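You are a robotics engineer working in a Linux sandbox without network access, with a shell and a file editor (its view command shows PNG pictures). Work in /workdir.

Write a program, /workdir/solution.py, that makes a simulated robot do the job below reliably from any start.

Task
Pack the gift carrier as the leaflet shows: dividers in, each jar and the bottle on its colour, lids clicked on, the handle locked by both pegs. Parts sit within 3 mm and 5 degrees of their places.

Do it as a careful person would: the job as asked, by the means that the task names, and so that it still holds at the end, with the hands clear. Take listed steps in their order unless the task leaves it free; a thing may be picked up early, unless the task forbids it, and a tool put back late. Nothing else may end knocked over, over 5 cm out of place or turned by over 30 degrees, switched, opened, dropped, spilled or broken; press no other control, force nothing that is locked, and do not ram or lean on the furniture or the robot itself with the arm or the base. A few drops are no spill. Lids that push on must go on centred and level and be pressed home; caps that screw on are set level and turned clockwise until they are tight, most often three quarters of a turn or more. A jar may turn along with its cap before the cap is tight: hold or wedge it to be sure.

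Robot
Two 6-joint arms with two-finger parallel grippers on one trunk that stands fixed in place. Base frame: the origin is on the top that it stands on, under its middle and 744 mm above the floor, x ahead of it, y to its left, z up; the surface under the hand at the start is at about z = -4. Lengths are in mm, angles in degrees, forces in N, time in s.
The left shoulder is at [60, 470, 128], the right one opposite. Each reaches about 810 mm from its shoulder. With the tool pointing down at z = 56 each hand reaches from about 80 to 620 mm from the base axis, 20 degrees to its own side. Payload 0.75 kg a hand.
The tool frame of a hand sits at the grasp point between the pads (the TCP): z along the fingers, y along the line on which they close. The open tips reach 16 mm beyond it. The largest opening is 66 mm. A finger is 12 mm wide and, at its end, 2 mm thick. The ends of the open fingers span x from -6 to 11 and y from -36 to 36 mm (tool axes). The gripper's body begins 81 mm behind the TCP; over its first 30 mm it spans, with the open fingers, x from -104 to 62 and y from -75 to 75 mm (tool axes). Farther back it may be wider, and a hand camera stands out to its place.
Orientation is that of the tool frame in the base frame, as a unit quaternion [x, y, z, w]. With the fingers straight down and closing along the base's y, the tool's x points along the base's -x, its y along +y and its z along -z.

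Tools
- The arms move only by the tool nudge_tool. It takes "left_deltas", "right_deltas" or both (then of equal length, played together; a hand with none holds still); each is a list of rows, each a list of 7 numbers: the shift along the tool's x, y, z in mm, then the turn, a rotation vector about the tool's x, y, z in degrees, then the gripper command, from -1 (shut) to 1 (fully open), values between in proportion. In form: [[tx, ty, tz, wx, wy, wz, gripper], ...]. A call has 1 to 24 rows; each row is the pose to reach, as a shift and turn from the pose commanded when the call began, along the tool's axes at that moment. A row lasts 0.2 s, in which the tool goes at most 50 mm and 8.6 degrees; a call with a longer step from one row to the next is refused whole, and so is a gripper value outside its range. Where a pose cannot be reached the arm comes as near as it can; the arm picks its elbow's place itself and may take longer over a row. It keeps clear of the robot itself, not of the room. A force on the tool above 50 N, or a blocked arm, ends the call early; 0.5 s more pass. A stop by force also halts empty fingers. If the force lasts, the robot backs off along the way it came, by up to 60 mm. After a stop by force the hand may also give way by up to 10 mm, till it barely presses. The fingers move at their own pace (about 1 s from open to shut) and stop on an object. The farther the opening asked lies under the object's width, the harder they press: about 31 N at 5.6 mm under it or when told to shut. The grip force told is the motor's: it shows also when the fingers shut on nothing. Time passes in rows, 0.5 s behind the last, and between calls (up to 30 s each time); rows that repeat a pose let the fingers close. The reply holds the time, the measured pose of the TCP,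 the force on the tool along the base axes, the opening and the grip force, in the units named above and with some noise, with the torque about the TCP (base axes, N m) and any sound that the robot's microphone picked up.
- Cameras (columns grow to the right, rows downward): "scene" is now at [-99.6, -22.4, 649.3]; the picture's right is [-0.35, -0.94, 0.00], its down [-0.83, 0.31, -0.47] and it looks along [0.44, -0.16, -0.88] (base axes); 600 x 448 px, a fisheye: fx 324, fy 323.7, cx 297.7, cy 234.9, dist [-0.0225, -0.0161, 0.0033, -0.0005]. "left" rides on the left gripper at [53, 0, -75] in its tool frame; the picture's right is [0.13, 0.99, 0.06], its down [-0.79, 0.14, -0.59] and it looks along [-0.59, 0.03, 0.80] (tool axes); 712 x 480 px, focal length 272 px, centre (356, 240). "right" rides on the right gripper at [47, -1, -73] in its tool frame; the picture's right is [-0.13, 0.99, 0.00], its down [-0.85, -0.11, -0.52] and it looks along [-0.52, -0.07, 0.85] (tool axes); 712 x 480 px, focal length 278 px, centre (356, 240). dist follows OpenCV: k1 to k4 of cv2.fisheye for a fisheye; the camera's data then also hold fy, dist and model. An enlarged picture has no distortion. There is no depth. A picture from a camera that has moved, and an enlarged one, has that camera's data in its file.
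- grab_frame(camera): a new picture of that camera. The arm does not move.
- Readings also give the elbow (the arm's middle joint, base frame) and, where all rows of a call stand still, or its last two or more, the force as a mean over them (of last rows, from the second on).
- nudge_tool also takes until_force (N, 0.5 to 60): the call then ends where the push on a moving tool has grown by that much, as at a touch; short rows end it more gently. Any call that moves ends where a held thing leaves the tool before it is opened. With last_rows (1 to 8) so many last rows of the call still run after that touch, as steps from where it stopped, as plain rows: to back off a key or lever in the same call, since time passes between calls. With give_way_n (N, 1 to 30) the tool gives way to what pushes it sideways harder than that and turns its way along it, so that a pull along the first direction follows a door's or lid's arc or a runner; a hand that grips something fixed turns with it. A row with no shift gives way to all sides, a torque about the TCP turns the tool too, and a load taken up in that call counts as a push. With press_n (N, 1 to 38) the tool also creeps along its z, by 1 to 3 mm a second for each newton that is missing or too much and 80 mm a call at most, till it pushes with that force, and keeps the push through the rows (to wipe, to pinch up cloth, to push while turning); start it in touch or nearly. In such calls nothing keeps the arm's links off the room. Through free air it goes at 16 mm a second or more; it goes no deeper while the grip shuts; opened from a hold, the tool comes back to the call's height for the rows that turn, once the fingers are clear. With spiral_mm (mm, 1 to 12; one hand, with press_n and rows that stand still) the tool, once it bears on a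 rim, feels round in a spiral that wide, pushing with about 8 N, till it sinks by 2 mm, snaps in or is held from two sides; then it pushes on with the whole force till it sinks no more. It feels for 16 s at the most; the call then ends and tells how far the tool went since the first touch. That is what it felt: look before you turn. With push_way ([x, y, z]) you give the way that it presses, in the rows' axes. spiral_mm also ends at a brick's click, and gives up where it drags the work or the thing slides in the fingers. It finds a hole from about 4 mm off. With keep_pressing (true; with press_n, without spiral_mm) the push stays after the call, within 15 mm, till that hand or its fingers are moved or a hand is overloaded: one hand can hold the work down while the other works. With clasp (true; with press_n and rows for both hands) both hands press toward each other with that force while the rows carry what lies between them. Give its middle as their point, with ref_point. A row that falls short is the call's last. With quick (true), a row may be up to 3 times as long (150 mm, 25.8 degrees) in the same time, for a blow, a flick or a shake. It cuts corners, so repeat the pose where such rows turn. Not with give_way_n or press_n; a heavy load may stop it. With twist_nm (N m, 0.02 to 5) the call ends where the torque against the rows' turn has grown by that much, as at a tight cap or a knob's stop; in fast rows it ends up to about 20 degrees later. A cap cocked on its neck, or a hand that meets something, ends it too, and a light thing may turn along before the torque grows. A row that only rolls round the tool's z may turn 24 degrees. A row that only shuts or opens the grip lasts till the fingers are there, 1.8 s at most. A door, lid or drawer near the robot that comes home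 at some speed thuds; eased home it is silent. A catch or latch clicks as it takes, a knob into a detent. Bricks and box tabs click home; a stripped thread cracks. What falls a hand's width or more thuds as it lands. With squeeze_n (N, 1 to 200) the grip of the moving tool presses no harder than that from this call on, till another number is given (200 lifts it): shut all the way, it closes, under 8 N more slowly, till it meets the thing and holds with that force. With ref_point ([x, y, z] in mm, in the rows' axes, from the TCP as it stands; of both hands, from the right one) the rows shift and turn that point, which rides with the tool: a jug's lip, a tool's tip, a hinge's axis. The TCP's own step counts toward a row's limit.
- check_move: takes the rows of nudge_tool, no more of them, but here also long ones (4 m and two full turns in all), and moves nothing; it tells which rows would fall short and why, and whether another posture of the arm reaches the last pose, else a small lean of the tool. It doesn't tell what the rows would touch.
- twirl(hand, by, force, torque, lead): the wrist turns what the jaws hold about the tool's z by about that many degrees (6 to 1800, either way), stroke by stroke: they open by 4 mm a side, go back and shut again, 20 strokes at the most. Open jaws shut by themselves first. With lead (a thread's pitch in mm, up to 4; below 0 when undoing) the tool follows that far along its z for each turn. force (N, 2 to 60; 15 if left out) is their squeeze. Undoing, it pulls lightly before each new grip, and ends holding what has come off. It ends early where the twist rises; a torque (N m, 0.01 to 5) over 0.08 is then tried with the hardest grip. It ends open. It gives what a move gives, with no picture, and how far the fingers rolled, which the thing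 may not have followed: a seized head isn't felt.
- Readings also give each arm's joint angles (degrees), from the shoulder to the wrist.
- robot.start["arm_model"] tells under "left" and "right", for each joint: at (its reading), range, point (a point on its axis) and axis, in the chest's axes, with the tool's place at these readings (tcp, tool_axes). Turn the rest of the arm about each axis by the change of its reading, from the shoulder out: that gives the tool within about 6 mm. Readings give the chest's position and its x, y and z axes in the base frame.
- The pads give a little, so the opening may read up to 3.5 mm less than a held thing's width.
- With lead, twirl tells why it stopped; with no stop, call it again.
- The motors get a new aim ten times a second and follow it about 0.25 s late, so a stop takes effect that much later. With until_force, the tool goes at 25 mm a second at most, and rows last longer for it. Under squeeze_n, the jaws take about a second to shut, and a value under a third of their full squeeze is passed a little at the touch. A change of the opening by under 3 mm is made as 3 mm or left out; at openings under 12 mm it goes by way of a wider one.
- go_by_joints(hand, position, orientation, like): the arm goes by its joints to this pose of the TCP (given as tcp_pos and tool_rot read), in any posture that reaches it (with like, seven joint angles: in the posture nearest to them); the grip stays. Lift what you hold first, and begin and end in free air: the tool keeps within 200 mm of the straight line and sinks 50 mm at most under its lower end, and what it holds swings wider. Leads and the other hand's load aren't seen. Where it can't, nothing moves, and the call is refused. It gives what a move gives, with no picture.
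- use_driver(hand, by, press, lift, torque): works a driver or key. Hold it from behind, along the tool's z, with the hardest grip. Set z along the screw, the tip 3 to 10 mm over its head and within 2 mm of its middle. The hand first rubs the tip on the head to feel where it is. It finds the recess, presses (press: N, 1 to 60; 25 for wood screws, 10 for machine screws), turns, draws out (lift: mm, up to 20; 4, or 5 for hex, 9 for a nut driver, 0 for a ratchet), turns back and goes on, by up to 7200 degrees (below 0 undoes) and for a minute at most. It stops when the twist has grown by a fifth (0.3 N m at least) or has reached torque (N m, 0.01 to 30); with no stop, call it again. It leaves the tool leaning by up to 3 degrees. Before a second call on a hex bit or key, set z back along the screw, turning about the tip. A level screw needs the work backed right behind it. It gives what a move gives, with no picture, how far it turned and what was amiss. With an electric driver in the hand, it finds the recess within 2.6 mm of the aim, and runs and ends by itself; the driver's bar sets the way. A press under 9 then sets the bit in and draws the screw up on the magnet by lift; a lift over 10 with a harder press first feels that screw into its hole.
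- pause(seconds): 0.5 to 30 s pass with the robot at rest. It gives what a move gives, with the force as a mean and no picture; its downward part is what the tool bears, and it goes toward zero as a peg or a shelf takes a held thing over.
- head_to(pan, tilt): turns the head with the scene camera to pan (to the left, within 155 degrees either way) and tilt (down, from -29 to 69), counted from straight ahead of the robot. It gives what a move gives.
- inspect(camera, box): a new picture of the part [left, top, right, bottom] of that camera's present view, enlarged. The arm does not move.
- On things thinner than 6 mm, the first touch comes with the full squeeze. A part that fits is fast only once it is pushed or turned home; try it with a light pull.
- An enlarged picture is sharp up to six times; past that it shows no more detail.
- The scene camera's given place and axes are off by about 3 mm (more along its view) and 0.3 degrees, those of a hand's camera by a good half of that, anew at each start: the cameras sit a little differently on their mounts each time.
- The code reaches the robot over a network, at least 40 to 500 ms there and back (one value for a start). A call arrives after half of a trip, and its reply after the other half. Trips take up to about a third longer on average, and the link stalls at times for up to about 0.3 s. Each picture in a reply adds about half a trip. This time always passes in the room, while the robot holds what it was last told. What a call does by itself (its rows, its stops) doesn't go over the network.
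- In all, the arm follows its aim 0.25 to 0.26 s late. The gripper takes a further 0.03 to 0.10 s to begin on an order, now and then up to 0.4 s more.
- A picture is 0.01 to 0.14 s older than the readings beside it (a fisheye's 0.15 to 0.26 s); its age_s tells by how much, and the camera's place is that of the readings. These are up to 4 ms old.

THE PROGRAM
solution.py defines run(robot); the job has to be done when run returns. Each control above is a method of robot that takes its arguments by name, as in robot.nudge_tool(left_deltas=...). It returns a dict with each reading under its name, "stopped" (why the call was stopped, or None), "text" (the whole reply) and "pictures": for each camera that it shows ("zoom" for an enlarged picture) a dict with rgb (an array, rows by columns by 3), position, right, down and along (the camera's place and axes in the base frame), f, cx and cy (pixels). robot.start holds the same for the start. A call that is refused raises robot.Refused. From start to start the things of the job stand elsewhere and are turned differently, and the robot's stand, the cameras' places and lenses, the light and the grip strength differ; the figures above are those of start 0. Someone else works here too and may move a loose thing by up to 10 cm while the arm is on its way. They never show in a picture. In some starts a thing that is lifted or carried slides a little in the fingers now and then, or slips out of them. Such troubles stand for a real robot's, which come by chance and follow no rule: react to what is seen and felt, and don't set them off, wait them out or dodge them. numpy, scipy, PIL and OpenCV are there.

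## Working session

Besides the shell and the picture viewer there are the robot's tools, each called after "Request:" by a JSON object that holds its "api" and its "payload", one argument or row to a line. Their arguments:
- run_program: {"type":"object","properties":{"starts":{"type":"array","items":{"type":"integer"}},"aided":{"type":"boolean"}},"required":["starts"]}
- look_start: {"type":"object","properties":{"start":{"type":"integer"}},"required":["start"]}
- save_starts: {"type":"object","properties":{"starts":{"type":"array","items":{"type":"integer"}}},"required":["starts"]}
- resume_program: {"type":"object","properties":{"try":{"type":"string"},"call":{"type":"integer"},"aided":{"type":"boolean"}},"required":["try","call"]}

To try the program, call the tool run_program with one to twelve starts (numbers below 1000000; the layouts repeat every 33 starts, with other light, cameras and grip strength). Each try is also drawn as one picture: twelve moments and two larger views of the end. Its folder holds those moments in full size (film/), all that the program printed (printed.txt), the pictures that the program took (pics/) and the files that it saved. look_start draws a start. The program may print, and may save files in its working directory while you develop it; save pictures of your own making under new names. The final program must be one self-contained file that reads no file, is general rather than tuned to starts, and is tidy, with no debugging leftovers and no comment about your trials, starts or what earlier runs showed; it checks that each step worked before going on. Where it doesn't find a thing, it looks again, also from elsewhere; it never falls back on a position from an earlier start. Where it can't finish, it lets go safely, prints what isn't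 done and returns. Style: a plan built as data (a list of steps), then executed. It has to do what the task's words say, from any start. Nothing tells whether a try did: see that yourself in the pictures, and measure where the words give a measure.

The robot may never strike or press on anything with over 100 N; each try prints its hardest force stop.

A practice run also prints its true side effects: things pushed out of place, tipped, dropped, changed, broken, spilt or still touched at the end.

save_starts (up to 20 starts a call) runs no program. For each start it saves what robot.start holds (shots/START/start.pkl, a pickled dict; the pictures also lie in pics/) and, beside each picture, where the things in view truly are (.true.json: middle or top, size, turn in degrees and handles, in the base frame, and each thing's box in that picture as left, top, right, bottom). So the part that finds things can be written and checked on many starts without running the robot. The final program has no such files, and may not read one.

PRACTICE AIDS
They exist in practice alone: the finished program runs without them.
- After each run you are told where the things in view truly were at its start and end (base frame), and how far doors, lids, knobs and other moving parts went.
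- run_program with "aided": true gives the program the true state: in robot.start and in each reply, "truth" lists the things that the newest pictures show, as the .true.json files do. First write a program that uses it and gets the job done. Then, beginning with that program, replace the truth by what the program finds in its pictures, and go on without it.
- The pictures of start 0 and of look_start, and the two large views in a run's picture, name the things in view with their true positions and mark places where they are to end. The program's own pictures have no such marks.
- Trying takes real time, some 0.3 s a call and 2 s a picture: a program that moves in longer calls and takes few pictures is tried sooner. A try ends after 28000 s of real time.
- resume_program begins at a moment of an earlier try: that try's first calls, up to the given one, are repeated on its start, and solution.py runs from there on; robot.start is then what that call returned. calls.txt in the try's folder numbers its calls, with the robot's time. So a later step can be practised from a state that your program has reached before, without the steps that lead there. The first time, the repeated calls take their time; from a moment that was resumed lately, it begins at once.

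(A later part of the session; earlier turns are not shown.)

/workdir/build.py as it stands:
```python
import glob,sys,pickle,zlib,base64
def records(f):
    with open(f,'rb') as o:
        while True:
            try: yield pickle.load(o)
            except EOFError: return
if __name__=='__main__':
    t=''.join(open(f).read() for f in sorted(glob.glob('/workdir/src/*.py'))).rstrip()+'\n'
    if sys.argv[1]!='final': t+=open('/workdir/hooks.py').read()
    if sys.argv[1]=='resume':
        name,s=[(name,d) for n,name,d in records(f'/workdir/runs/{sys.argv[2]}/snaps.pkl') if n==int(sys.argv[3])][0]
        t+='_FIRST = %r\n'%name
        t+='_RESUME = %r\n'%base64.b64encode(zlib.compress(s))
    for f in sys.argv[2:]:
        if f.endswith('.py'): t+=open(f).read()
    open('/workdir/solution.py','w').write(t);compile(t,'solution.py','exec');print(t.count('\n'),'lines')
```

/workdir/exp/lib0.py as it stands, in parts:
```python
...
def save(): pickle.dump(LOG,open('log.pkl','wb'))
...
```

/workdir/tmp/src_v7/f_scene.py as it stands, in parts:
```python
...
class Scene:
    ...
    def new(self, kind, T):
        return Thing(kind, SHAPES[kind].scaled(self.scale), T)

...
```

```bash
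cd /workdir && cat src/i_job.py
```

```text
# ---------------------------------------------------------------- the job

# A step puts a part of some kind (and hue), by a skill, at a seat that is given in the frame of the
# carrier or of the part of an earlier step. A step without a part checks all earlier ones.
Step = namedtuple("Step", "name kind skill seat on hue", defaults=(None,) * 5)
TRIES = 8
MISHAPS = (Setback, ValueError, IndexError, cv2.error)


def survey(robot, arms):
    """Find the carrier, learn the arms' errors from it, and then find all the parts."""
    scene = Scene(robot, arms)
    views = scene.overview()
    scene.find_carrier(views)
    scene.find_lacking(views, toppled=False)
    study_arms(scene, views)
    views, studied = scene.overview(), scene.carrier.T
    scene.follow_carrier(views)
    if norm(between(studied, scene.carrier.T)) > 2:
        raise Setback("the carrier was moved while it was looked at")
    scene.things = [thing for thing in scene.things if thing.kind not in KINDS]
    scene.find_lacking(views, toppled=False)
    scene.find_rack(views)
    return scene, views


def make_plan(scene, views):
    """The steps of the leaflet, with the colours that the carrier's cells show."""
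    def seat(x, y, z, yaw=0):
        return pose(rz(yaw), np.multiply((x, y, z), scene.scale))

    hues = {cell: scene.tint(views, scene.carrier, (band(10, [FLOOR + 0.4]) + (*cell, 0)) * scene.scale)[0]
            for cell in CELLS}
    blue = min(CELLS, key=lambda cell: abs(wrap(hues[cell] - KINDS["bottle"].hue)))
    cells = sorted((cell for cell in CELLS if cell != blue), key=lambda cell: cell[1] == blue[1])
    return [
        Step("long divider", "long divider", slot_in, seat(0, 0, FLOOR)),
        Step("short divider 1", "short divider", slot_in, seat(-30, 0, FLOOR, 90)),
        Step("short divider 2", "short divider", slot_in, seat(30, 0, FLOOR, 90)),
        *(Step(f"jar {i}", "jar", stand_in, seat(*cell, FLOOR), hue=hues[cell]) for i, cell in enumerate(cells, 1)),
        Step("bottle", "bottle", stand_in, seat(*blue, FLOOR)),
        *(Step(f"lid {i}", "lid", click_on, seat(0, 0, LID_SEAT), on=f"jar {i}") for i in range(1, 6)),
        Step("check of the cells"),
        Step("handle", "handle", slot_in, seat(0, 0, 8)),
        Step("peg 1", "peg", pin_in, seat(1.7 - SOCKET_END, 0, PEG_HOLE - 8)),
        Step("peg 2", "peg", pin_in, seat(SOCKET_END - 1.7, 0, PEG_HOLE - 8, 180)),
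        Step("last check"),
    ]


def search_table(scene):
    """Look, with the hands' cameras, for what the scene camera does not show."""
    for arm in scene.arms:
        for T in lookouts(scene, arm):
            if scene.lacking():
                travel(scene, arm, T)
                scene.find_lacking([arm.view()])


def choose(scene, step, plan, done):
    """The loose parts that would do for a step."""
    things = scene.loose(step.kind)
    if step.hue is not None and things:
        steps = [other for other in plan if other.kind == step.kind and other.name not in done]
        unlike = abs(wrap(np.subtract.outer([other.hue for other in steps], [thing.hue for thing in things])))
        things = [things[j] for i, j in zip(*linear_sum_assignment(unlike ** 2)) if steps[i] is step]
    if not things:
        raise Setback(f"no {step.kind} for it is to be seen")
    return things


def verify(scene, things, done, arm=None):
    """Measure seated parts; the step of one that is off its place is to be done again.
    While the handle is not in the way, what stands loose in a cell is held to less than is allowed."""
    views = look_at_carrier(scene)
    for name, thing in list(done.items()):
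        if thing in things and thing.parent is scene.carrier:
            miss, turn = measure(scene, views, thing, arm)
            strict = thing.kind in ("jar", "bottle") and "handle" not in done
            limit = min(WELL_PLACED + 0.2 * thing.doubts, MISS_ALLOWED) if strict else MISS_ALLOWED
            if miss > limit or turn > TURN_ALLOWED + TURN_DOUBT:
                thing.doubts += 1
                thing.attach(None)
                del done[name]
                raise Setback(f"{name} is {miss:.1f} mm and {turn:.1f} degrees off its place")


def perform(scene, step, plan, done):
    """Fetch the part of a step, seat it, and measure how it sits. A fall may have shifted what is packed."""
    seat = Frame(step.seat, done[step.on] if step.on else scene.carrier)
    for _ in range(6):
        things = [arm.held for arm in scene.arms if arm.held] or choose(scene, step, plan, done)
        carry = next_carry(scene, things, seat.W)
        arm, thing = carry.arm, carry.thing
        take(scene, carry)
        if carry.place is None:
            break
        aloft = (carry.place @ carry.left)[2, 3] > scene.level + MEETING_HEIGHT - 1
        (hold_out if aloft else set_down)(scene, arm, carry.place)
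    else:
        raise Setback(f"the {step.kind} gets no nearer to its place")
    if scene.shaken:
        verify(scene, scene.all("jar", "bottle"), done, arm)
        scene.shaken = bool(scene.lost)
    thing.seat = seat
    step.skill(scene, arm, seat)
    done[step.name] = thing
    verify(scene, thing.chain(), done, arm)


def review(scene, step, plan, done):
    """With the hands out of the way, measure all packed parts that are still in sight."""
    for arm in scene.arms:
        park(scene, arm)
    verify(scene, scene.all("jar", "bottle", "handle", "peg"), done)
    done[step.name] = None


def back_out(scene, arm):
    """Free a hand, with what it holds, from what it is close to."""
    with contextlib.suppress(Setback):
        check_hold(scene, arm)
    if not arm.held and arm.opening < arm.gap - 3:
        arm.fingers(arm.gap + ROOM_TO_LEAVE)
    out = way_out(scene, arm) if arm.held else retreat(arm.tool.T)
    poses = [shift(*out * way) @ arm.tool.T for way in range(0, 55, 5)]
    free = scene.clearance(poses, arm.points(), [arm.tool], 5).argmax()
    if free:
        arm.glide(poses[free], 3, free=False)


def put_aside(scene, arm):
    """Put the held thing at a free place, upright if the hold allows it."""
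    thing, near = arm.held, (200, 200 * SIDES[arm.side])
    hold = arm.hold._replace(T=inv(thing.W) @ arm.tool.T)
    for low, attitude, more in itertools.product((0, 15, 30), (UPRIGHT, KINDS[thing.kind].toppled), (0, 3, 7)):
        options = [(*reach_cost(scene, arm, thing, hold, place), place)
                   for place in free_places(scene, thing, near, 45, 6, attitude, low + more)]
        cost, grip, place = min(options, key=lambda option: option[0], default=(np.inf, None, None))
        if np.isfinite(cost):
            thing.T = thing.T @ hold.T @ inv(grip)
            return set_down(scene, arm, place)
    raise Setback(f"there is no room to set the {thing.kind} down")


def recover(scene):
    """After a setback: free the hands, and find out anew where everything is."""
    for arm in sorted(scene.arms, key=lambda arm: bool(arm.held)):
        back_out(scene, arm)
        park(scene, arm)
        arm.go_home_by_joints()
        with contextlib.suppress(Setback):
            check_hold(scene, arm)
    views = scene.overview()
    scene.follow_carrier(views)
    scene.update(views)
    for arm in scene.arms:
        if arm.held:
            put_aside(scene, arm)
    search_table(scene)


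def withdraw(scene, arm):
    """Leave a hand empty and out of the way; what cannot be put aside is set down where it is."""
    with contextlib.suppress(Setback):
        back_out(scene, arm)
        if arm.held:
            put_aside(scene, arm)
    if arm.held:
        arm.lower(shift(z=scene.level - arm.tool.T[2, 3]) @ arm.tool.T)
        let_go(scene, arm)
    park(scene, arm)


def execute(scene, plan, done):
    """Always work on the first step that is not done, till none is left or one has failed too often."""
    failures, upset = {step.name: 0 for step in plan}, bool(scene.lacking())
    while len(done) < len(plan) and max(failures.values()) < TRIES:
        step = next(step for step in plan if step.name not in done)
        try:
            if upset:
                recover(scene)
            (perform if step.kind else review)(scene, step, plan, done)
            upset = bool(scene.lost)
        except MISHAPS as mishap:
            print(f"{step.name}: {mishap}")
            failures[step.name] += 1
            upset = True
    for arm in sorted(scene.arms, key=lambda arm: bool(arm.held)):
        try:
            withdraw(scene, arm)
        except MISHAPS as mishap:
            print(f"The {arm.side} hand is not parked: {mishap}")


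def run(robot):
    arms = [Arm(robot, side) for side in SIDES]
    for _ in range(3):
        try:
            for arm in arms:
                arm.go_home_by_joints()
            scene, views = survey(robot, arms)
            break
        except MISHAPS as mishap:
            print(f"survey: {mishap}")
    else:
        print("Not done: the whole job, since the kit was not made out.")
        return
    plan, done = make_plan(scene, views), {}
    execute(scene, plan, done)
    left = [step.name for step in plan if step.name not in done]
    print("Not done: " + ", ".join(left) if left else "The carrier is packed and its handle is locked.")
```

```bash
cd /workdir && python3 - <<'E'
from PIL import Image
fs=['664_left','672_zoom','673_left','674_zoom','696_left','703_zoom','704_left','705_zoom','711_zoom','712_left','717_zoom','718_left']
W=Image.new('RGB',(4*480,3*360))
for i,f in enumerate(fs):
    im=Image.open(f'runs/052_start124/pics/{f}.png').convert('RGB');im.thumbnail((480,360));W.paste(im,(i%4*480,i//4*360))
W.save('tmp/v124.png')
E
sed -n 340,440p src/h_hands.py; sed -n 60,175p src/e_arm.py
```

```text
    weights = np.exp(2 * (tips - tips.mean(0)) @ direction)
    return shift(*point - weights @ tips / weights.sum()) @ hold


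def click_on(scene, arm, seat):
    """Set a lid on its jar, and press on its middle with the shut fingers, harder and harder, till it clicks."""
    lid = arm.held
    arm.sounds = ""
    enter(scene, arm, seat)
    jar = seat.parent
    arm.settle(tool_for(arm, seat, 3.5, between(jar.W, jar.seat.W)[:3] * (1, 1, 0)), 0.8, 2)
    touching = seat.W @ poking(arm, lid.shape.bounds()[1] * EZ, -EZ)
    open_hand(arm, jar)
    lid.T = seat.T
    arm.glide(shift(z=9) @ touching, free=False)
    arm.fingers(0)
    arm.settle(shift(z=5) @ touching, 1.5)
    for force in (5, 12, 19, 26, 32, 37, 42):
        if not clicked(arm):
            arm.move([touching] * 3, -force * EZ, free=False)
    arm.relax()
    rise_over(scene, arm, lid)
    arm.fingers(40)
    if not clicked(arm):
        lid.attach(None)
        lid.fallen = True
        raise Setback("the lid does not click")


def clicked(arm):
    return "snap" in arm.sounds or "click" in arm.sounds


def pin_in(scene, arm, seat):
    """Put a peg most of the way in, let go, and nudge it home with the shut fingers."""
    peg = arm.held
    enter(scene, arm, seat)
    slide(scene, arm, seat, 4.5, 3)
    low, high = peg.shape.bounds()
    touching = poking(arm, np.array([low[0], 0, (low[2] + high[2]) / 2]), EX)
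    arm.relax()
    open_hand(arm, scene.carrier)
    for beyond in (2, 4, 6):
        arm.settle(seat.W @ shift(-13) @ touching, 1.2)
        arm.fingers(0)
        arm.glide(seat.W @ shift(beyond) @ touching, 2, free=False)
        arm.glide(seat.W @ shift(-10) @ touching, free=False)
        arm.fingers(40)
        peg.T = seat.T @ shift(-1.5)
        if measure(scene, look_at_carrier(scene), peg, arm)[0] < PEG_HOME:
            break
    rise_over(scene, arm, peg)


def nearest_like(thing, seat):
    """Of the poses in which a part would look as in a seat, the one nearest to its own."""
    period = KINDS[thing.kind].period
    turn = heading(inv(seat.W) @ thing.W)
    return seat.T @ pose(rz(turn if period < 180 else turn - wrap(turn, period)))


def measure(scene, views, thing, arm=None):
    """How far, in mm and in degrees, a part that was let go is from its seat, which it cannot lie below."""
    carrier, seat = scene.carrier, nearest_like(thing, thing.seat)
    priors = {thing: spread(1.5, 0.7, 1.5, 2, 2, 1), carrier: scene.resting(carrier, 0.5, 0.05)}
    if thing.kind in ("jar", "bottle"):
        thing.T = pose(seat[:3, :3], (*thing.T[:2, 3], seat[2, 3]))
        priors[thing] = scene.resting(thing, 2.5 if scene.shaken else 1.5, 0.2)
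    elif "divider" in thing.kind:
        thing.T = seat @ twist(between(seat, thing.T) * (0, 0, 1, 0, 1, 0))
        priors[thing] = spread(0.3, 0.5, 0.8, 1, 1, 0.4)
    fit(views, scene.group(thing), {thing: priors[thing]}, scene.things)
    if arm:
        priors[arm.tool] = TOOL_DOUBT
    shares = fit(views, [*scene.group(thing), carrier], priors, scene.things, coarse=False)[1]
    if any(share < 0.4 and count > 15 for share, count in shares.values()):
        return np.inf, np.inf
    middle = shift(*thing.shape.bounds().mean(0))
    miss = between(seat @ middle, thing.T @ middle)
    miss[2] = max(miss[2], 0)
    return norm(miss[:3]), norm(miss[3:])


        load = gravity(self.side, q)
        sag = -load * (0, 0.17, 0.1, 0.8, 0.6, 0)
        friction = np.array([0.15, 0.15 + 0.1 * abs(load[1]), 0.1 + 0.08 * abs(load[2]), 0.1, 0.14, 0.15])
        return sag + self.play[:6] + ways * (friction + self.play[6:])

    def learn(self, ways):
        moved = np.eye(6)[abs(ways) == 1]
        H = np.hstack([moved, moved * ways])
        back = moved @ inv(jacobian(self.side, self.q))
        noise = back @ spread(0.3, 0.3, 0.3, 0.15, 0.15, 0.15) @ back.T + 0.04 ** 2 * np.eye(len(H))
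        gain = self.doubt @ H.T @ inv(H @ self.doubt @ H.T + noise)
        surprise = inverse(self.side, self.aim) - self.q - self.lag(self.q, ways)
        self.play += gain @ moved @ np.clip(surprise, -0.6, 0.6)
        self.doubt -= gain @ H @ self.doubt

    def send(self, aims):
        """Command these poses, one a row."""
        rows = [T for A, B in zip([self.aim, *aims], aims) for T in straight(A, B, 48, 8.3)]
        for first in range(0, len(rows), 24):
            part = rows[first:first + 24]
            deltas = [[*between(self.aim, T).tolist(), 2 * self.opening / OPEN - 1] for T in part]
            self.order(self.robot.nudge_tool, part[-1], **{self.side + "_deltas": deltas})

    def order(self, control, aim, **arguments):
        """Make a call that moves the arm, and keep track of the pose that it commands."""
        try:
            reply = control(**arguments)
        except self.robot.Refused as refusal:
            raise Setback(f"the {self.side} arm refused a move: {refusal}") from refusal
        self.read(reply)
        self.aim = rigid(aim)
        if reply["stopped"]:
            self.aim = forward(self.side, self.q)
            raise Setback(f"the {self.side} arm was stopped: {reply['stopped']}")
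        if "out of reach" in reply["text"]:
            self.aim = forward(self.side, self.q + self.lag(self.q, 0))
            raise Setback(f"the {self.side} arm fell short of a pose")

    def move(self, poses, push=(0, 0, 0), free=True):
        """Lead the tool through these poses, and end with a push (N) on what it touches."""
        path = self.joints(np.array(poses))
        ways = np.clip(np.diff([self.q, *path], axis=0) * len(path) / 0.06, -1, 1)
        torque = 1e-3 * jacobian(self.side, path[-1])[:3].T @ push / RAD
        beyond = np.linspace(self.pushing, torque / STIFFNESS, len(path) + 1)[1:]
        self.pushing = beyond[-1]
        far = min(norm(poses[-1][:3, 3] - self.tool.T[:3, 3]) + 3 * abs(path[-1] - self.q).max(), 250)
        self.doubt += spread(*[0.02 + 0.0005 * far] * 6, *[0.008] * 6)
        self.send([forward(self.side, q + self.lag(q, way) + more) for q, way, more in zip(path, ways, beyond)])
        if free:
            self.learn(ways[-1])

    def glide(self, T, step=6.0, free=True):
        self.move(straight(self.tool.T, T, step, 2.5), free=free)

    def settle(self, T, within, step=6.0, tries=4):
        """Glide to a pose and correct till the tool is that near it, sideways."""
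        for _ in range(tries):
            self.glide(T, step)
            miss, turn = self.tool.T[:3, 3] - T[:3, 3], rotvec(self.tool.T @ inv(T))
            if norm(miss) > 9:
                raise Setback(f"something holds the {self.side} hand back")
            if norm([*miss * (1, 1, 0.5), *turn * (0.5, 0.5, 1)]) < within:
                break

    def lower(self, T):
        """Sink to a pose in short strokes, or till something bears the hand up."""
        for stage in straight(self.tool.T, T, 10):
            self.glide(stage, 2, free=False)
            if self.tool.T[2, 3] > stage[2, 3] + 5:
                break
        self.relax()

    def relax(self):
        """Stay, and push on nothing."""
        self.move([self.tool.T] * 2, free=False)

    def fingers(self, opening):
        self.opening = float(np.clip(opening, 0, OPEN))
        self.send([self.aim] * 2)
        self.doubt += spread(0, 0.08, 0.06, 0.05, 0.08, 0, *[0] * 6)

    def go_home_by_joints(self):
        """A move to a pose given outright, after which the commanded pose is known exactly."""
        mirror = np.tile((-SIDES[self.side], 1), 3)
        self.order(self.robot.go_by_joints, self.home, hand=self.side, position=self.home[:3, 3].tolist(),
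                   orientation=Rotation.from_matrix(self.home[:3, :3]).as_quat().tolist(),
                   like=np.insert(mirror * inverse(self.side, self.home), 2, 0).tolist())

    def parked(self):
        return norm(between(self.home, self.tool.T)) < 40

    def points(self):
        """Points on the hand and on what it holds, along the tool's axes."""
        points = [hand_points(max(self.gap, self.opening))]
        if self.held:
            points.append(apply(inv(self.tool.T) @ self.held.W, self.held.shape.points[::2]))
        return np.vstack(points)

    def blocks(self):
        """Convex blocks, in the world, that cover the arm."""
        _, points, _ = linkage(self.side, self.q + self.offsets)
        cube = patch(*[(-34, 34)] * 3)
        limbs = [np.vstack([cube + points[i], cube + points[i + 1]]) for i in (1, 2)]
        return [apply(self.tool.T, block) for block in hand_blocks(self.gap)] + limbs

    def view(self):
        picture = self.robot.grab_frame(camera=self.side)["pictures"][self.side]
        self.stand_at(camera_pose(picture) @ inv(self.told_mount))
        view = View(picture, self.camera)
        view.cover(self.blocks()[:2], 5)
        return view
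```

View /workdir/tmp/v124.png

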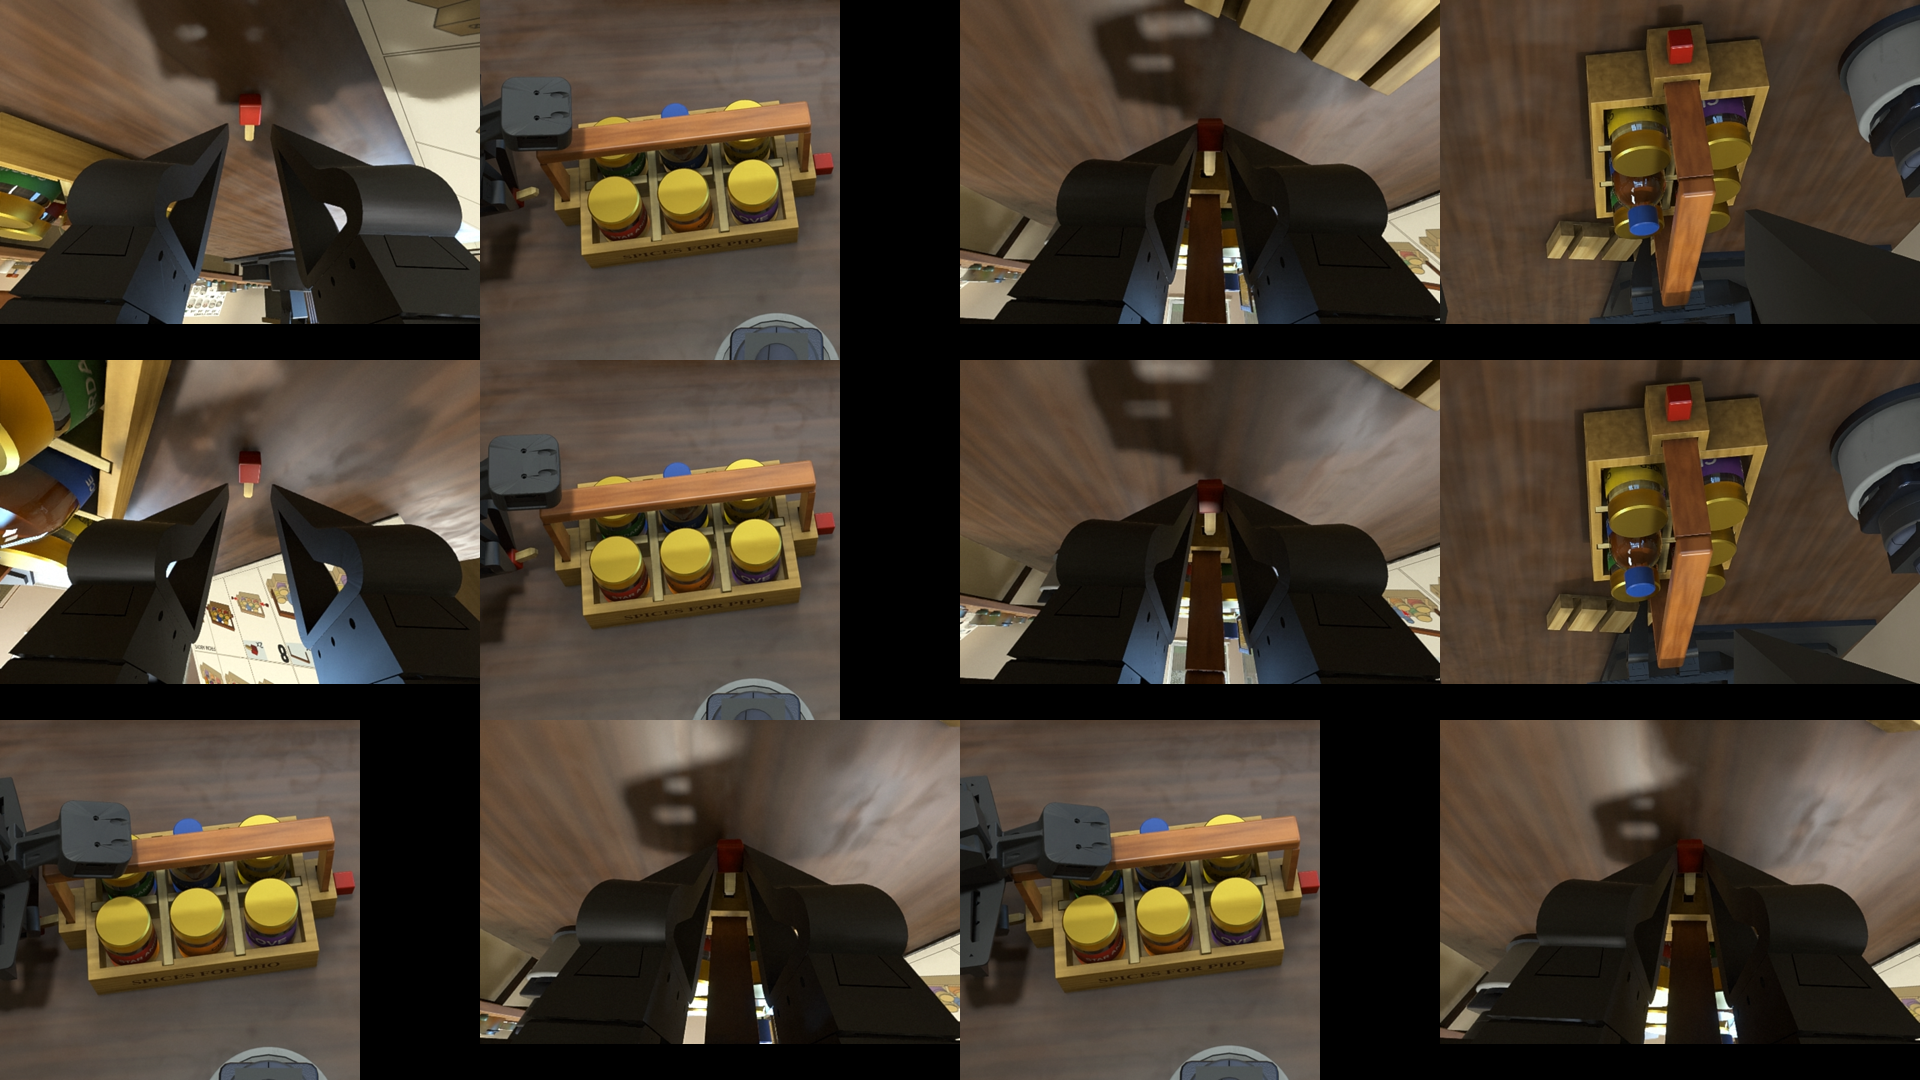

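```bash
cd /workdir && cp solution.py tmp/final_v2.py && cp -r src tmp/src_v8 && cat > pegstat.py <<'E'
import sys,re,numpy as np,glob,os
from build import records
for d in sorted(sum([glob.glob(f'runs/{r}_*') for r in sys.argv[1:]],[])):
    if not os.path.exists(d+'/replies.pkl'): continue
    R=[r for n,name,k,r in records(d+'/replies.pkl')][-4:]
    T={}
    for r in R:
        for t in r.get('truth') or []: T[tuple(t['centre'])]=t
    c=[t for t in T.values() if t['name']=='gift carrier']
    if not c: continue
    c=c[0];a=np.radians(c['yaw']);Rm=np.array([[np.cos(a),np.sin(a)],[-np.sin(a),np.cos(a)]]);k=c['size'][0]/238
    s=''
    for t in T.values():
        if 'peg' in t['name']:
            p=Rm@(np.array(t['centre'][:2])-c['centre'][:2])
            s+=' | out %.1f side %.1f dz %.1f yaw %.0f tilt %s'%(abs(p[0])-119*k,p[1],t['centre'][2]-c['centre'][2],(t['yaw']-c['yaw']+45)%90-45,t['tilt'])
    print(d[5:],'k %.3f'%k,s)
E
python3 pegstat.py 046 047 048 049 050 051; cat hooks.py | head -120
```

```text
046_start23 k 0.983  | out 285.0 side -143.2 dz -14.0 yaw 25 tilt 0 | out -0.8 side 0.1 dz 5.0 yaw 0 tilt 4
046_start25 k 0.941  | out 0.0 side 0.6 dz 6.0 yaw 0 tilt 4 | out 0.0 side -0.6 dz 6.0 yaw 0 tilt 4
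046_start56 k 0.983  | out 286.0 side -143.1 dz -14.0 yaw 25 tilt 0 | out -0.8 side -0.9 dz 5.0 yaw 0 tilt 4
046_start58 k 0.941  | out 2.0 side -1.1 dz 5.0 yaw 0 tilt 5 | out -1.0 side 1.5 dz 6.0 yaw 0 tilt 4
047_start23 k 0.983  | out -0.8 side 0.9 dz 5.0 yaw 0 tilt 4 | out -0.8 side 0.1 dz 5.0 yaw 0 tilt 4
048_start53 k 1.050  | out -1.2 side -1.1 dz 5.0 yaw 0 tilt 4 | out -0.2 side 1.0 dz 5.0 yaw 0 tilt 4
048_start54 k 1.050  | out -1.0 side -0.5 dz 5.0 yaw 0 tilt 4 | out -0.0 side 0.3 dz 5.0 yaw 0 tilt 4
048_start55 k 1.034  | out -1.0 side -1.1 dz 5.0 yaw 0 tilt 4 | out 0.0 side 1.0 dz 5.0 yaw 0 tilt 4
048_start57 k 1.046  | out -0.0 side -0.5 dz 6.0 yaw 0 tilt 4 | out -0.9 side -0.7 dz 6.0 yaw 0 tilt 4
048_start59 k 1.084  | out -0.3 side 0.5 dz 6.0 yaw 0 tilt 4 | out -1.2 side 0.6 dz 6.0 yaw 0 tilt 4
048_start60 k 0.945  | out -0.7 side 0.8 dz 5.0 yaw 0 tilt 4 | out -0.2 side 0.0 dz 5.0 yaw 0 tilt 4
048_start61 k 1.038  | out -0.9 side 0.8 dz 6.0 yaw 0 tilt 4 | out -0.0 side -1.9 dz 6.0 yaw 0 tilt 4
048_start62 k 1.017  | out -0.0 side 1.1 dz 6.0 yaw 0 tilt 4 | out -1.0 side -0.1 dz 6.0 yaw 0 tilt 4
048_start89 k 0.983  | out -0.9 side -1.1 dz 5.0 yaw 0 tilt 4 | out -0.8 side -0.9 dz 5.0 yaw 0 tilt 4
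048_start91 k 0.941  | out -0.2 side 0.6 dz 6.0 yaw 0 tilt 4 | out -0.1 side 0.4 dz 6.0 yaw 0 tilt 4
050_start100 k 0.979  | out -0.3 side 0.1 dz 5.0 yaw 0 tilt 4 | out -1.3 side -0.0 dz 5.0 yaw 0 tilt 4
050_start101 k 1.059  | out -1.0 side 1.2 dz 5.0 yaw 0 tilt 4 | out 0.0 side -0.2 dz 5.0 yaw 0 tilt 4
050_start102 k 0.924  | out -0.8 side 1.1 dz 5.0 yaw 0 tilt 4 | out -0.7 side -0.1 dz 5.0 yaw 0 tilt 4
050_start103 k 1.000  | out -0.9 side -0.1 dz 5.0 yaw 0 tilt 4 | out -1.0 side 1.1 dz 5.0 yaw 0 tilt 4
050_start104 k 1.042  | out -0.9 side -1.4 dz 5.0 yaw 0 tilt 4 | out -0.9 side 1.4 dz 5.0 yaw 0 tilt 4
050_start105 k 0.929  | out 0.3 side 0.5 dz 5.0 yaw 0 tilt 4 | out -0.7 side -0.4 dz 5.0 yaw 0 tilt 4
050_start106 k 0.924  | out -0.8 side -0.3 dz 5.0 yaw 0 tilt 4 | out 0.1 side -0.8 dz 5.0 yaw 0 tilt 4
050_start107 k 1.025  | out -0.3 side -0.3 dz 6.0 yaw 0 tilt 4 | out -1.3 side 0.4 dz 6.0 yaw 0 tilt 4
050_start108 k 1.000  | out -0.5 side -0.7 dz 5.0 yaw 0 tilt 4 | out -0.5 side 0.7 dz 5.0 yaw 0 tilt 4
050_start93 k 0.945  | out -0.7 side 0.8 dz 5.0 yaw 0 tilt 4 | out -0.2 side 0.0 dz 5.0 yaw 0 tilt 4
050_start99 k 0.979  | out -0.4 side -0.9 dz 6.0 yaw 0 tilt 4 | out -0.4 side 0.9 dz 6.0 yaw 0 tilt 4
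051_start109 k 0.979  | out -1.2 side 1.0 dz 5.0 yaw 0 tilt 4 | out -0.1 side -1.9 dz 5.0 yaw 0 tilt 4
051_start110 k 0.941  | out -0.7 side 0.1 dz 5.0 yaw 0 tilt 4 | out -0.7 side -0.1 dz 5.0 yaw 0 tilt 4
051_start111 k 1.076  | out 0.0 side 0.8 dz 6.0 yaw 0 tilt 4 | out -1.0 side -0.8 dz 6.0 yaw 0 tilt 4
051_start112 k 0.992  | out -0.3 side -0.7 dz 5.0 yaw 0 tilt 4 | out -0.3 side 0.7 dz 5.0 yaw 0 tilt 4
051_start113 k 0.937  | out -0.7 side -0.5 dz 5.0 yaw 0 tilt 4 | out -0.9 side 1.5 dz 5.0 yaw 0 tilt 4
051_start114 k 1.000  | out -0.2 side -0.5 dz 6.0 yaw 0 tilt 4 | out -1.0 side -0.6 dz 6.0 yaw 0 tilt 4
051_start115 k 1.000  | out -0.8 side -0.8 dz 6.0 yaw 0 tilt 4 | out -0.7 side 1.8 dz 6.0 yaw 0 tilt 4
051_start116 k 1.067  | out -0.9 side 0.6 dz 6.0 yaw 0 tilt 4 | out -1.8 side 0.4 dz 6.0 yaw 0 tilt 4
051_start117 k 1.008  | out -1.1 side 0.5 dz 6.0 yaw 0 tilt 4 | out -0.2 side 0.6 dz 6.0 yaw 0 tilt 4
051_start118 k 1.063  | out -0.6 side 0.3 dz 6.0 yaw 0 tilt 4 | out -0.5 side 0.6 dz 6.0 yaw 0 tilt 4


# ================= DEV HOOKS (not part of the final program)
import pickle as _pk, io as _io, time as _tm, traceback as _tb, os as _os, base64 as _b64, zlib as _zl
np.set_printoptions(precision=2, suppress=True, linewidth=250, floatmode='fixed', sign=' ')
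class _S: n = 0; t = 0.0; depth = 0; replies = []; scene = None; out = 'log.txt'; fits = 0; save = True; state = None; heard = ''
def _log(*a):
    with open(_S.out, 'a') as f: print('%4d %5.0f' % (_S.n, _S.t), ' ' * _S.depth, *a, file=f)
class _Rob:
    def __init__(s, r): s._r = r; s.start = r.start; s.Refused = r.Refused
    def __getattr__(s, name):
        def call(**k):
            r = getattr(s._r, name)(**k); _S.n += 1; _S.t = r.get('t', _S.t)
            slim = {a: b for a, b in r.items() if a != 'pictures'}
            slim['pictures'] = {c: {a: b for a, b in p.items() if a != 'rgb'} for c, p in r.get('pictures', {}).items()}
            for p in r.get('pictures', {}).values(): p['n'] = _S.n
            if _S.save:
                with open('replies.pkl', 'ab') as f: _pk.dump((_S.n, name, k, slim), f)
            if 'head pan, tilt' in r['text']:
                extra = [l for l in r['text'].split('\n') if l.strip() and not l.startswith(('t:', 'left_', 'right_', 'chest', 'head pan')) and 'joints allow' not in l]
                if extra: _log('TEXT', ' | '.join(extra)[:300])
            return r
        return call
def _dump(obj):
    class P(_pk.Pickler):
        def persistent_id(s, o):
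            if isinstance(o, type) and globals().get(o.__name__) is o: return ('cls', o.__name__)
            if isinstance(o, _Rob): return ('robot',)
            if type(o) is type(_dump):
                for k, v in globals().items():
                    if v is o: return ('cls', k)
            if isinstance(o, np.ndarray) and o.dtype == np.uint8: return ('zeros', o.shape)
            if isinstance(o, Shape):
                for k, b in SHAPES.items():
                    if b.tangents is o.tangents: return ('shape', k, float(o.bounds()[1, 2] / b.bounds()[1, 2]))
    f = _io.BytesIO(); P(f, 4).dump(obj); return f.getvalue()
def _load(data, robot):
    class U(_pk.Unpickler):
        def persistent_load(s, p):
            return {'cls': lambda: globals()[p[1]], 'robot': lambda: robot, 'zeros': lambda: np.zeros(p[1], np.uint8), 'shape': lambda: SHAPES[p[1]].scaled(p[2])}[p[0]]()
    return U(_io.BytesIO(data)).load()
def _brief(x):
    if isinstance(x, Thing): return '%s@%s' % (x.kind, x.W[:3, 3].round().astype(int).tolist())
    if isinstance(x, Arm): return x.side
    if isinstance(x, Step): return x.name
    if isinstance(x, Carry): return '%s %s cost %.1f tilt %.0f %s q%s' % (x.arm.side, _brief(x.thing), x.cost, 180 - lean(x.taken), 'seat' if x.place is None else x.place[:2, 3].round().tolist(), x.arm.joints(x.thing.W @ x.taken).round().astype(int).tolist())
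    return ''
def _wrap(name, after=None):
    if name not in globals(): return
    f = globals()[name]
    def g(*a, **k):
        _log('>' + name, *[b for b in map(_brief, a) if b])
        if _S.save and not any(isinstance(x, list) and x and isinstance(x[0], View) for x in a):
            with open('snaps.pkl', 'ab') as o: _pk.dump((_S.n, name, _dump((a, k, _S.state))), o)
        _S.depth += 1
        try: r = f(*a, **k)
        except Setback as e:
            if not hasattr(e, 'told'): _log('SETBACK', e); e.told = 1
            raise
        finally: _S.depth -= 1
        if after: after(r, *a)
        return r
    globals()[name] = g
def _frame_name(fr):
    if isinstance(fr, Thing): return fr.kind
    for a in _S.scene.arms:
        for n in ('tool', 'pads', 'camera'):
            if getattr(a, n) is fr: return n
    return 'head' if fr is _S.scene.head else 'frame'
_fit = fit
def fit(views, things, priors, others=(), coarse=True):
    before = {f: f.T.copy() for f in priors}
    r = _fit(views, things, priors, others, coarse)
    if not _S.fits:
        _log('fit', [v.n for v in views], ' '.join('%s %.2f/%d' % (t.kind, *s) for t, s in r[1].items()), '|', ' '.join('%s%s' % (_frame_name(f), between(T, f.T).round(1).tolist()) for f, T in before.items()).replace(', ', ' '))
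    return r
def _patch(cls, name, before=None, after=None):
    f = getattr(cls, name)
    def g(*a, **k):
        if before: before(*a, **k)
        try: return f(*a, **k)
        finally:
            if after: after(*a, **k)
    setattr(cls, name, g)
_patch(View, '__init__', lambda s, p, fr: setattr(s, 'n', p.get('n', 0)))
_patch(Scene, '__init__', lambda s, *a: setattr(_S, 'scene', s))
def _quiet(d): return lambda *a, **k: setattr(_S, 'fits', _S.fits + d)
for _n in ('update', 'add_best'): _patch(Scene, _n, _quiet(1), _quiet(-1))
_patch(Scene, 'update', None, lambda s, *a, **k: _log('scene', ' '.join(_brief(t).replace(' ', '') + ('h%.0f' % t.hue if t.kind == 'jar' else '') + ('L%.0f' % lean(t.W) if lean(t.W) > 8 else '') for t in s.things[1:] if t.parent is None)))
_patch(Scene, 'calibrate', None, lambda s, looks, v: _log('calib', len(looks), 'k %.4f' % s.scale, s.carrier.T[:3, 3], *[(a.offsets, between(a.told_mount, a.camera.T), a.footing[:3, 3]) for a in s.arms],
    'res', np.std([between(s.carrier.T @ c, a.footing @ forward(a.side, q + a.offsets) @ a.camera.T) for a, q, c, _ in looks], axis=0)))
_patch(Arm, 'move', None, lambda s, poses, push=(0, 0, 0), free=True: _log('mv', len(poses), poses[-1][:3, 3].round(1), 'miss', s.tool.T[:3, 3] - poses[-1][:3, 3], rotvec(s.tool.T @ inv(poses[-1])), 'gap', s.gap, *(['push', np.array(push)] if norm(push) else [])))
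_patch(Arm, 'fingers', None, lambda s, o: _log('fingers %.1f' % o, s.gap))
def _rel(r, scene, arm, seat, *a): _log('  rel', between(seat.W, arm.held.W), 'pads', between(shift(*PAD), arm.pads.T), 'fix', between(arm.model(arm.q), arm.tool.T))
_wrap('watch', _rel)
def _meas(r, scene, views, thing, *a):
    m = shift(*thing.shape.bounds().mean(0)); S_ = nearest_like(thing, thing.seat)
    _log('  MEASURED', thing.kind, '%.1f %.1f' % r, (thing.T @ m)[:3, 3] - (S_ @ m)[:3, 3], between(S_, thing.T)[3:], 'seat', thing.seat.T[:2, 3].round().astype(int).tolist())
_wrap('measure', _meas)
_wrap('make_plan', lambda r, *a: _log('hues', [round(s.hue) for s in r if s.hue is not None]))
for _n in ('perform', 'take', 'locate', 'slot_in', 'stand_in', 'click_on', 'pin_in', 'set_down', 'let_go', 'recover', 'search_table', 'review', 'put_aside', 'hold_out'): _wrap(_n)
Scene.shaken = False; Thing.sought = 0; Scene.lost = {}; Scene.rng = np.random.default_rng(0); Arm.tried = []; Thing.fallen = False; Thing.doubts = 0; Arm.hold = Hold(0, np.eye(4), 44, 12)
def _snap_fallen(s, thing):
    _log('>find_fallen', _brief(thing)); s.lost = s.lost
    if _S.save:
        with open('snaps.pkl', 'ab') as o: _pk.dump((_S.n, 'find_fallen', _dump(((s, thing), {}, _S.state))), o)
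_patch(Scene, 'find_fallen', _snap_fallen, lambda s, t: _log('  FOUND' if t not in s.lost else '  NOT FOUND', t.kind, apply(t.W, t.shape.bounds().mean(0)).round(), 'lean %.0f' % lean(t.W)))
_execute = execute
def execute(*a):
    _S.state = a; _S.scene = a[0]
    return _execute(*a)
_run = run
def run(robot):
    robot = _Rob(robot); t0 = _tm.process_time()
    with open('replies.pkl', 'ab') as f: _pk.dump((0, 'start', {}, dict(robot.start, pictures={c: {a: b for a, b in p.items() if a != 'rgb'} for c, p in robot.start.get('pictures', {}).items()})), f)
    try:
        if _RESUME:
            st = _S.state = _load(_zl.decompress(_b64.b64decode(_RESUME)), robot)[2]; _S.scene = st[0]
            for a in st[0].arms: a.hand = Thing('hand', hand_shape(), np.eye(4), a.tool)
            if _FIRST in ('recover', 'find_fallen'):
```

```bash
cd /workdir && grep -n -i "peg" src/*.py | cut -c1-220
```

```text
src/a_geom.py:1:"""Packs the gift carrier: dividers, jars and bottle, lids, handle and pegs.
src/b_shapes.py:131:RIM, FLOOR, SOCKET_END, PEG_HOLE, LID_SEAT = 44.0, 10.0, 119.0, 28.6, 51.5
src/b_shapes.py:166:        s.hole(SOCKET_END * k, PEG_HOLE, 4, -k)
src/b_shapes.py:260:def peg_shape():
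src/b_shapes.py:303:          "closed jar": with_lid(jar_shape(), LID_SEAT), "handle": handle_shape(), "peg": peg_shape(),
src/f_scene.py:13:    "peg": Kind(2, 360, 15, ry(-90), -2, 24, 0.2),
src/f_scene.py:231:        """The ways in which a hit may be meant: a peg is the same on its four sides, a jar much the same
src/f_scene.py:235:        for T in {"peg": [min(rolls, key=lean)], "jar": rolls[::2]}.get(kind, [T]):
src/g_ways.py:13:    "peg": Part([(-11, 3, 0, 16, 0.2), (-11, 3, 180, 16, 0.2), (-14, 3, 0, 16, 3), (-14, 3, 180, 16, 3),
src/g_ways.py:49:        "peg": [*((down(0, -tilt), (-13, 0, 6.5), 16, ROOM_TO_TAKE) for tilt in (45, 75, -75)),
src/g_ways.py:70:    A peg that lies flat may be taken askew by its head, since the pads square it up."""
src/g_ways.py:71:    if thing.kind != "peg" or hold.width > 20 or thing.fallen or not np.allclose(T, thing.W):
src/g_ways.py:199:    for other in scene.loose("handle", "bottle", "jar", "lid", "peg"):
src/h_hands.py:4:PEG_HOME, WELL_PLACED, MISS_ALLOWED, TURN_ALLOWED, TURN_DOUBT = 1.9, 2.3, 3.0, 5.0, 5.0
src/h_hands.py:99:    """The direction in which the held part comes free: upward, unless it is a peg in its hole."""
src/h_hands.py:101:    pinned = thing.kind == "peg" and scene.carrier.shape.distance(
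src/h_hands.py:103:    return thing.W[:3, :3] @ PARTS["peg"].out if pinned else upward(arm.tool.T)
src/h_hands.py:374:    """Put a peg most of the way in, let go, and nudge it home with the shut fingers."""
src/h_hands.py:375:    peg = arm.held
src/h_hands.py:378:    low, high = peg.shape.bounds()
src/h_hands.py:388:        peg.T = seat.T @ shift(-1.5)
src/h_hands.py:389:        if measure(scene, look_at_carrier(scene), peg, arm)[0] < PEG_HOME:
src/h_hands.py:391:    rise_over(scene, arm, peg)
src/i_job.py:45:        Step("peg 1", "peg", pin_in, seat(1.7 - SOCKET_END, 0, PEG_HOLE - 8)),
src/i_job.py:46:        Step("peg 2", "peg", pin_in, seat(SOCKET_END - 1.7, 0, PEG_HOLE - 8, 180)),
src/i_job.py:115:    verify(scene, scene.all("jar", "bottle", "handle", "peg"), done)
```

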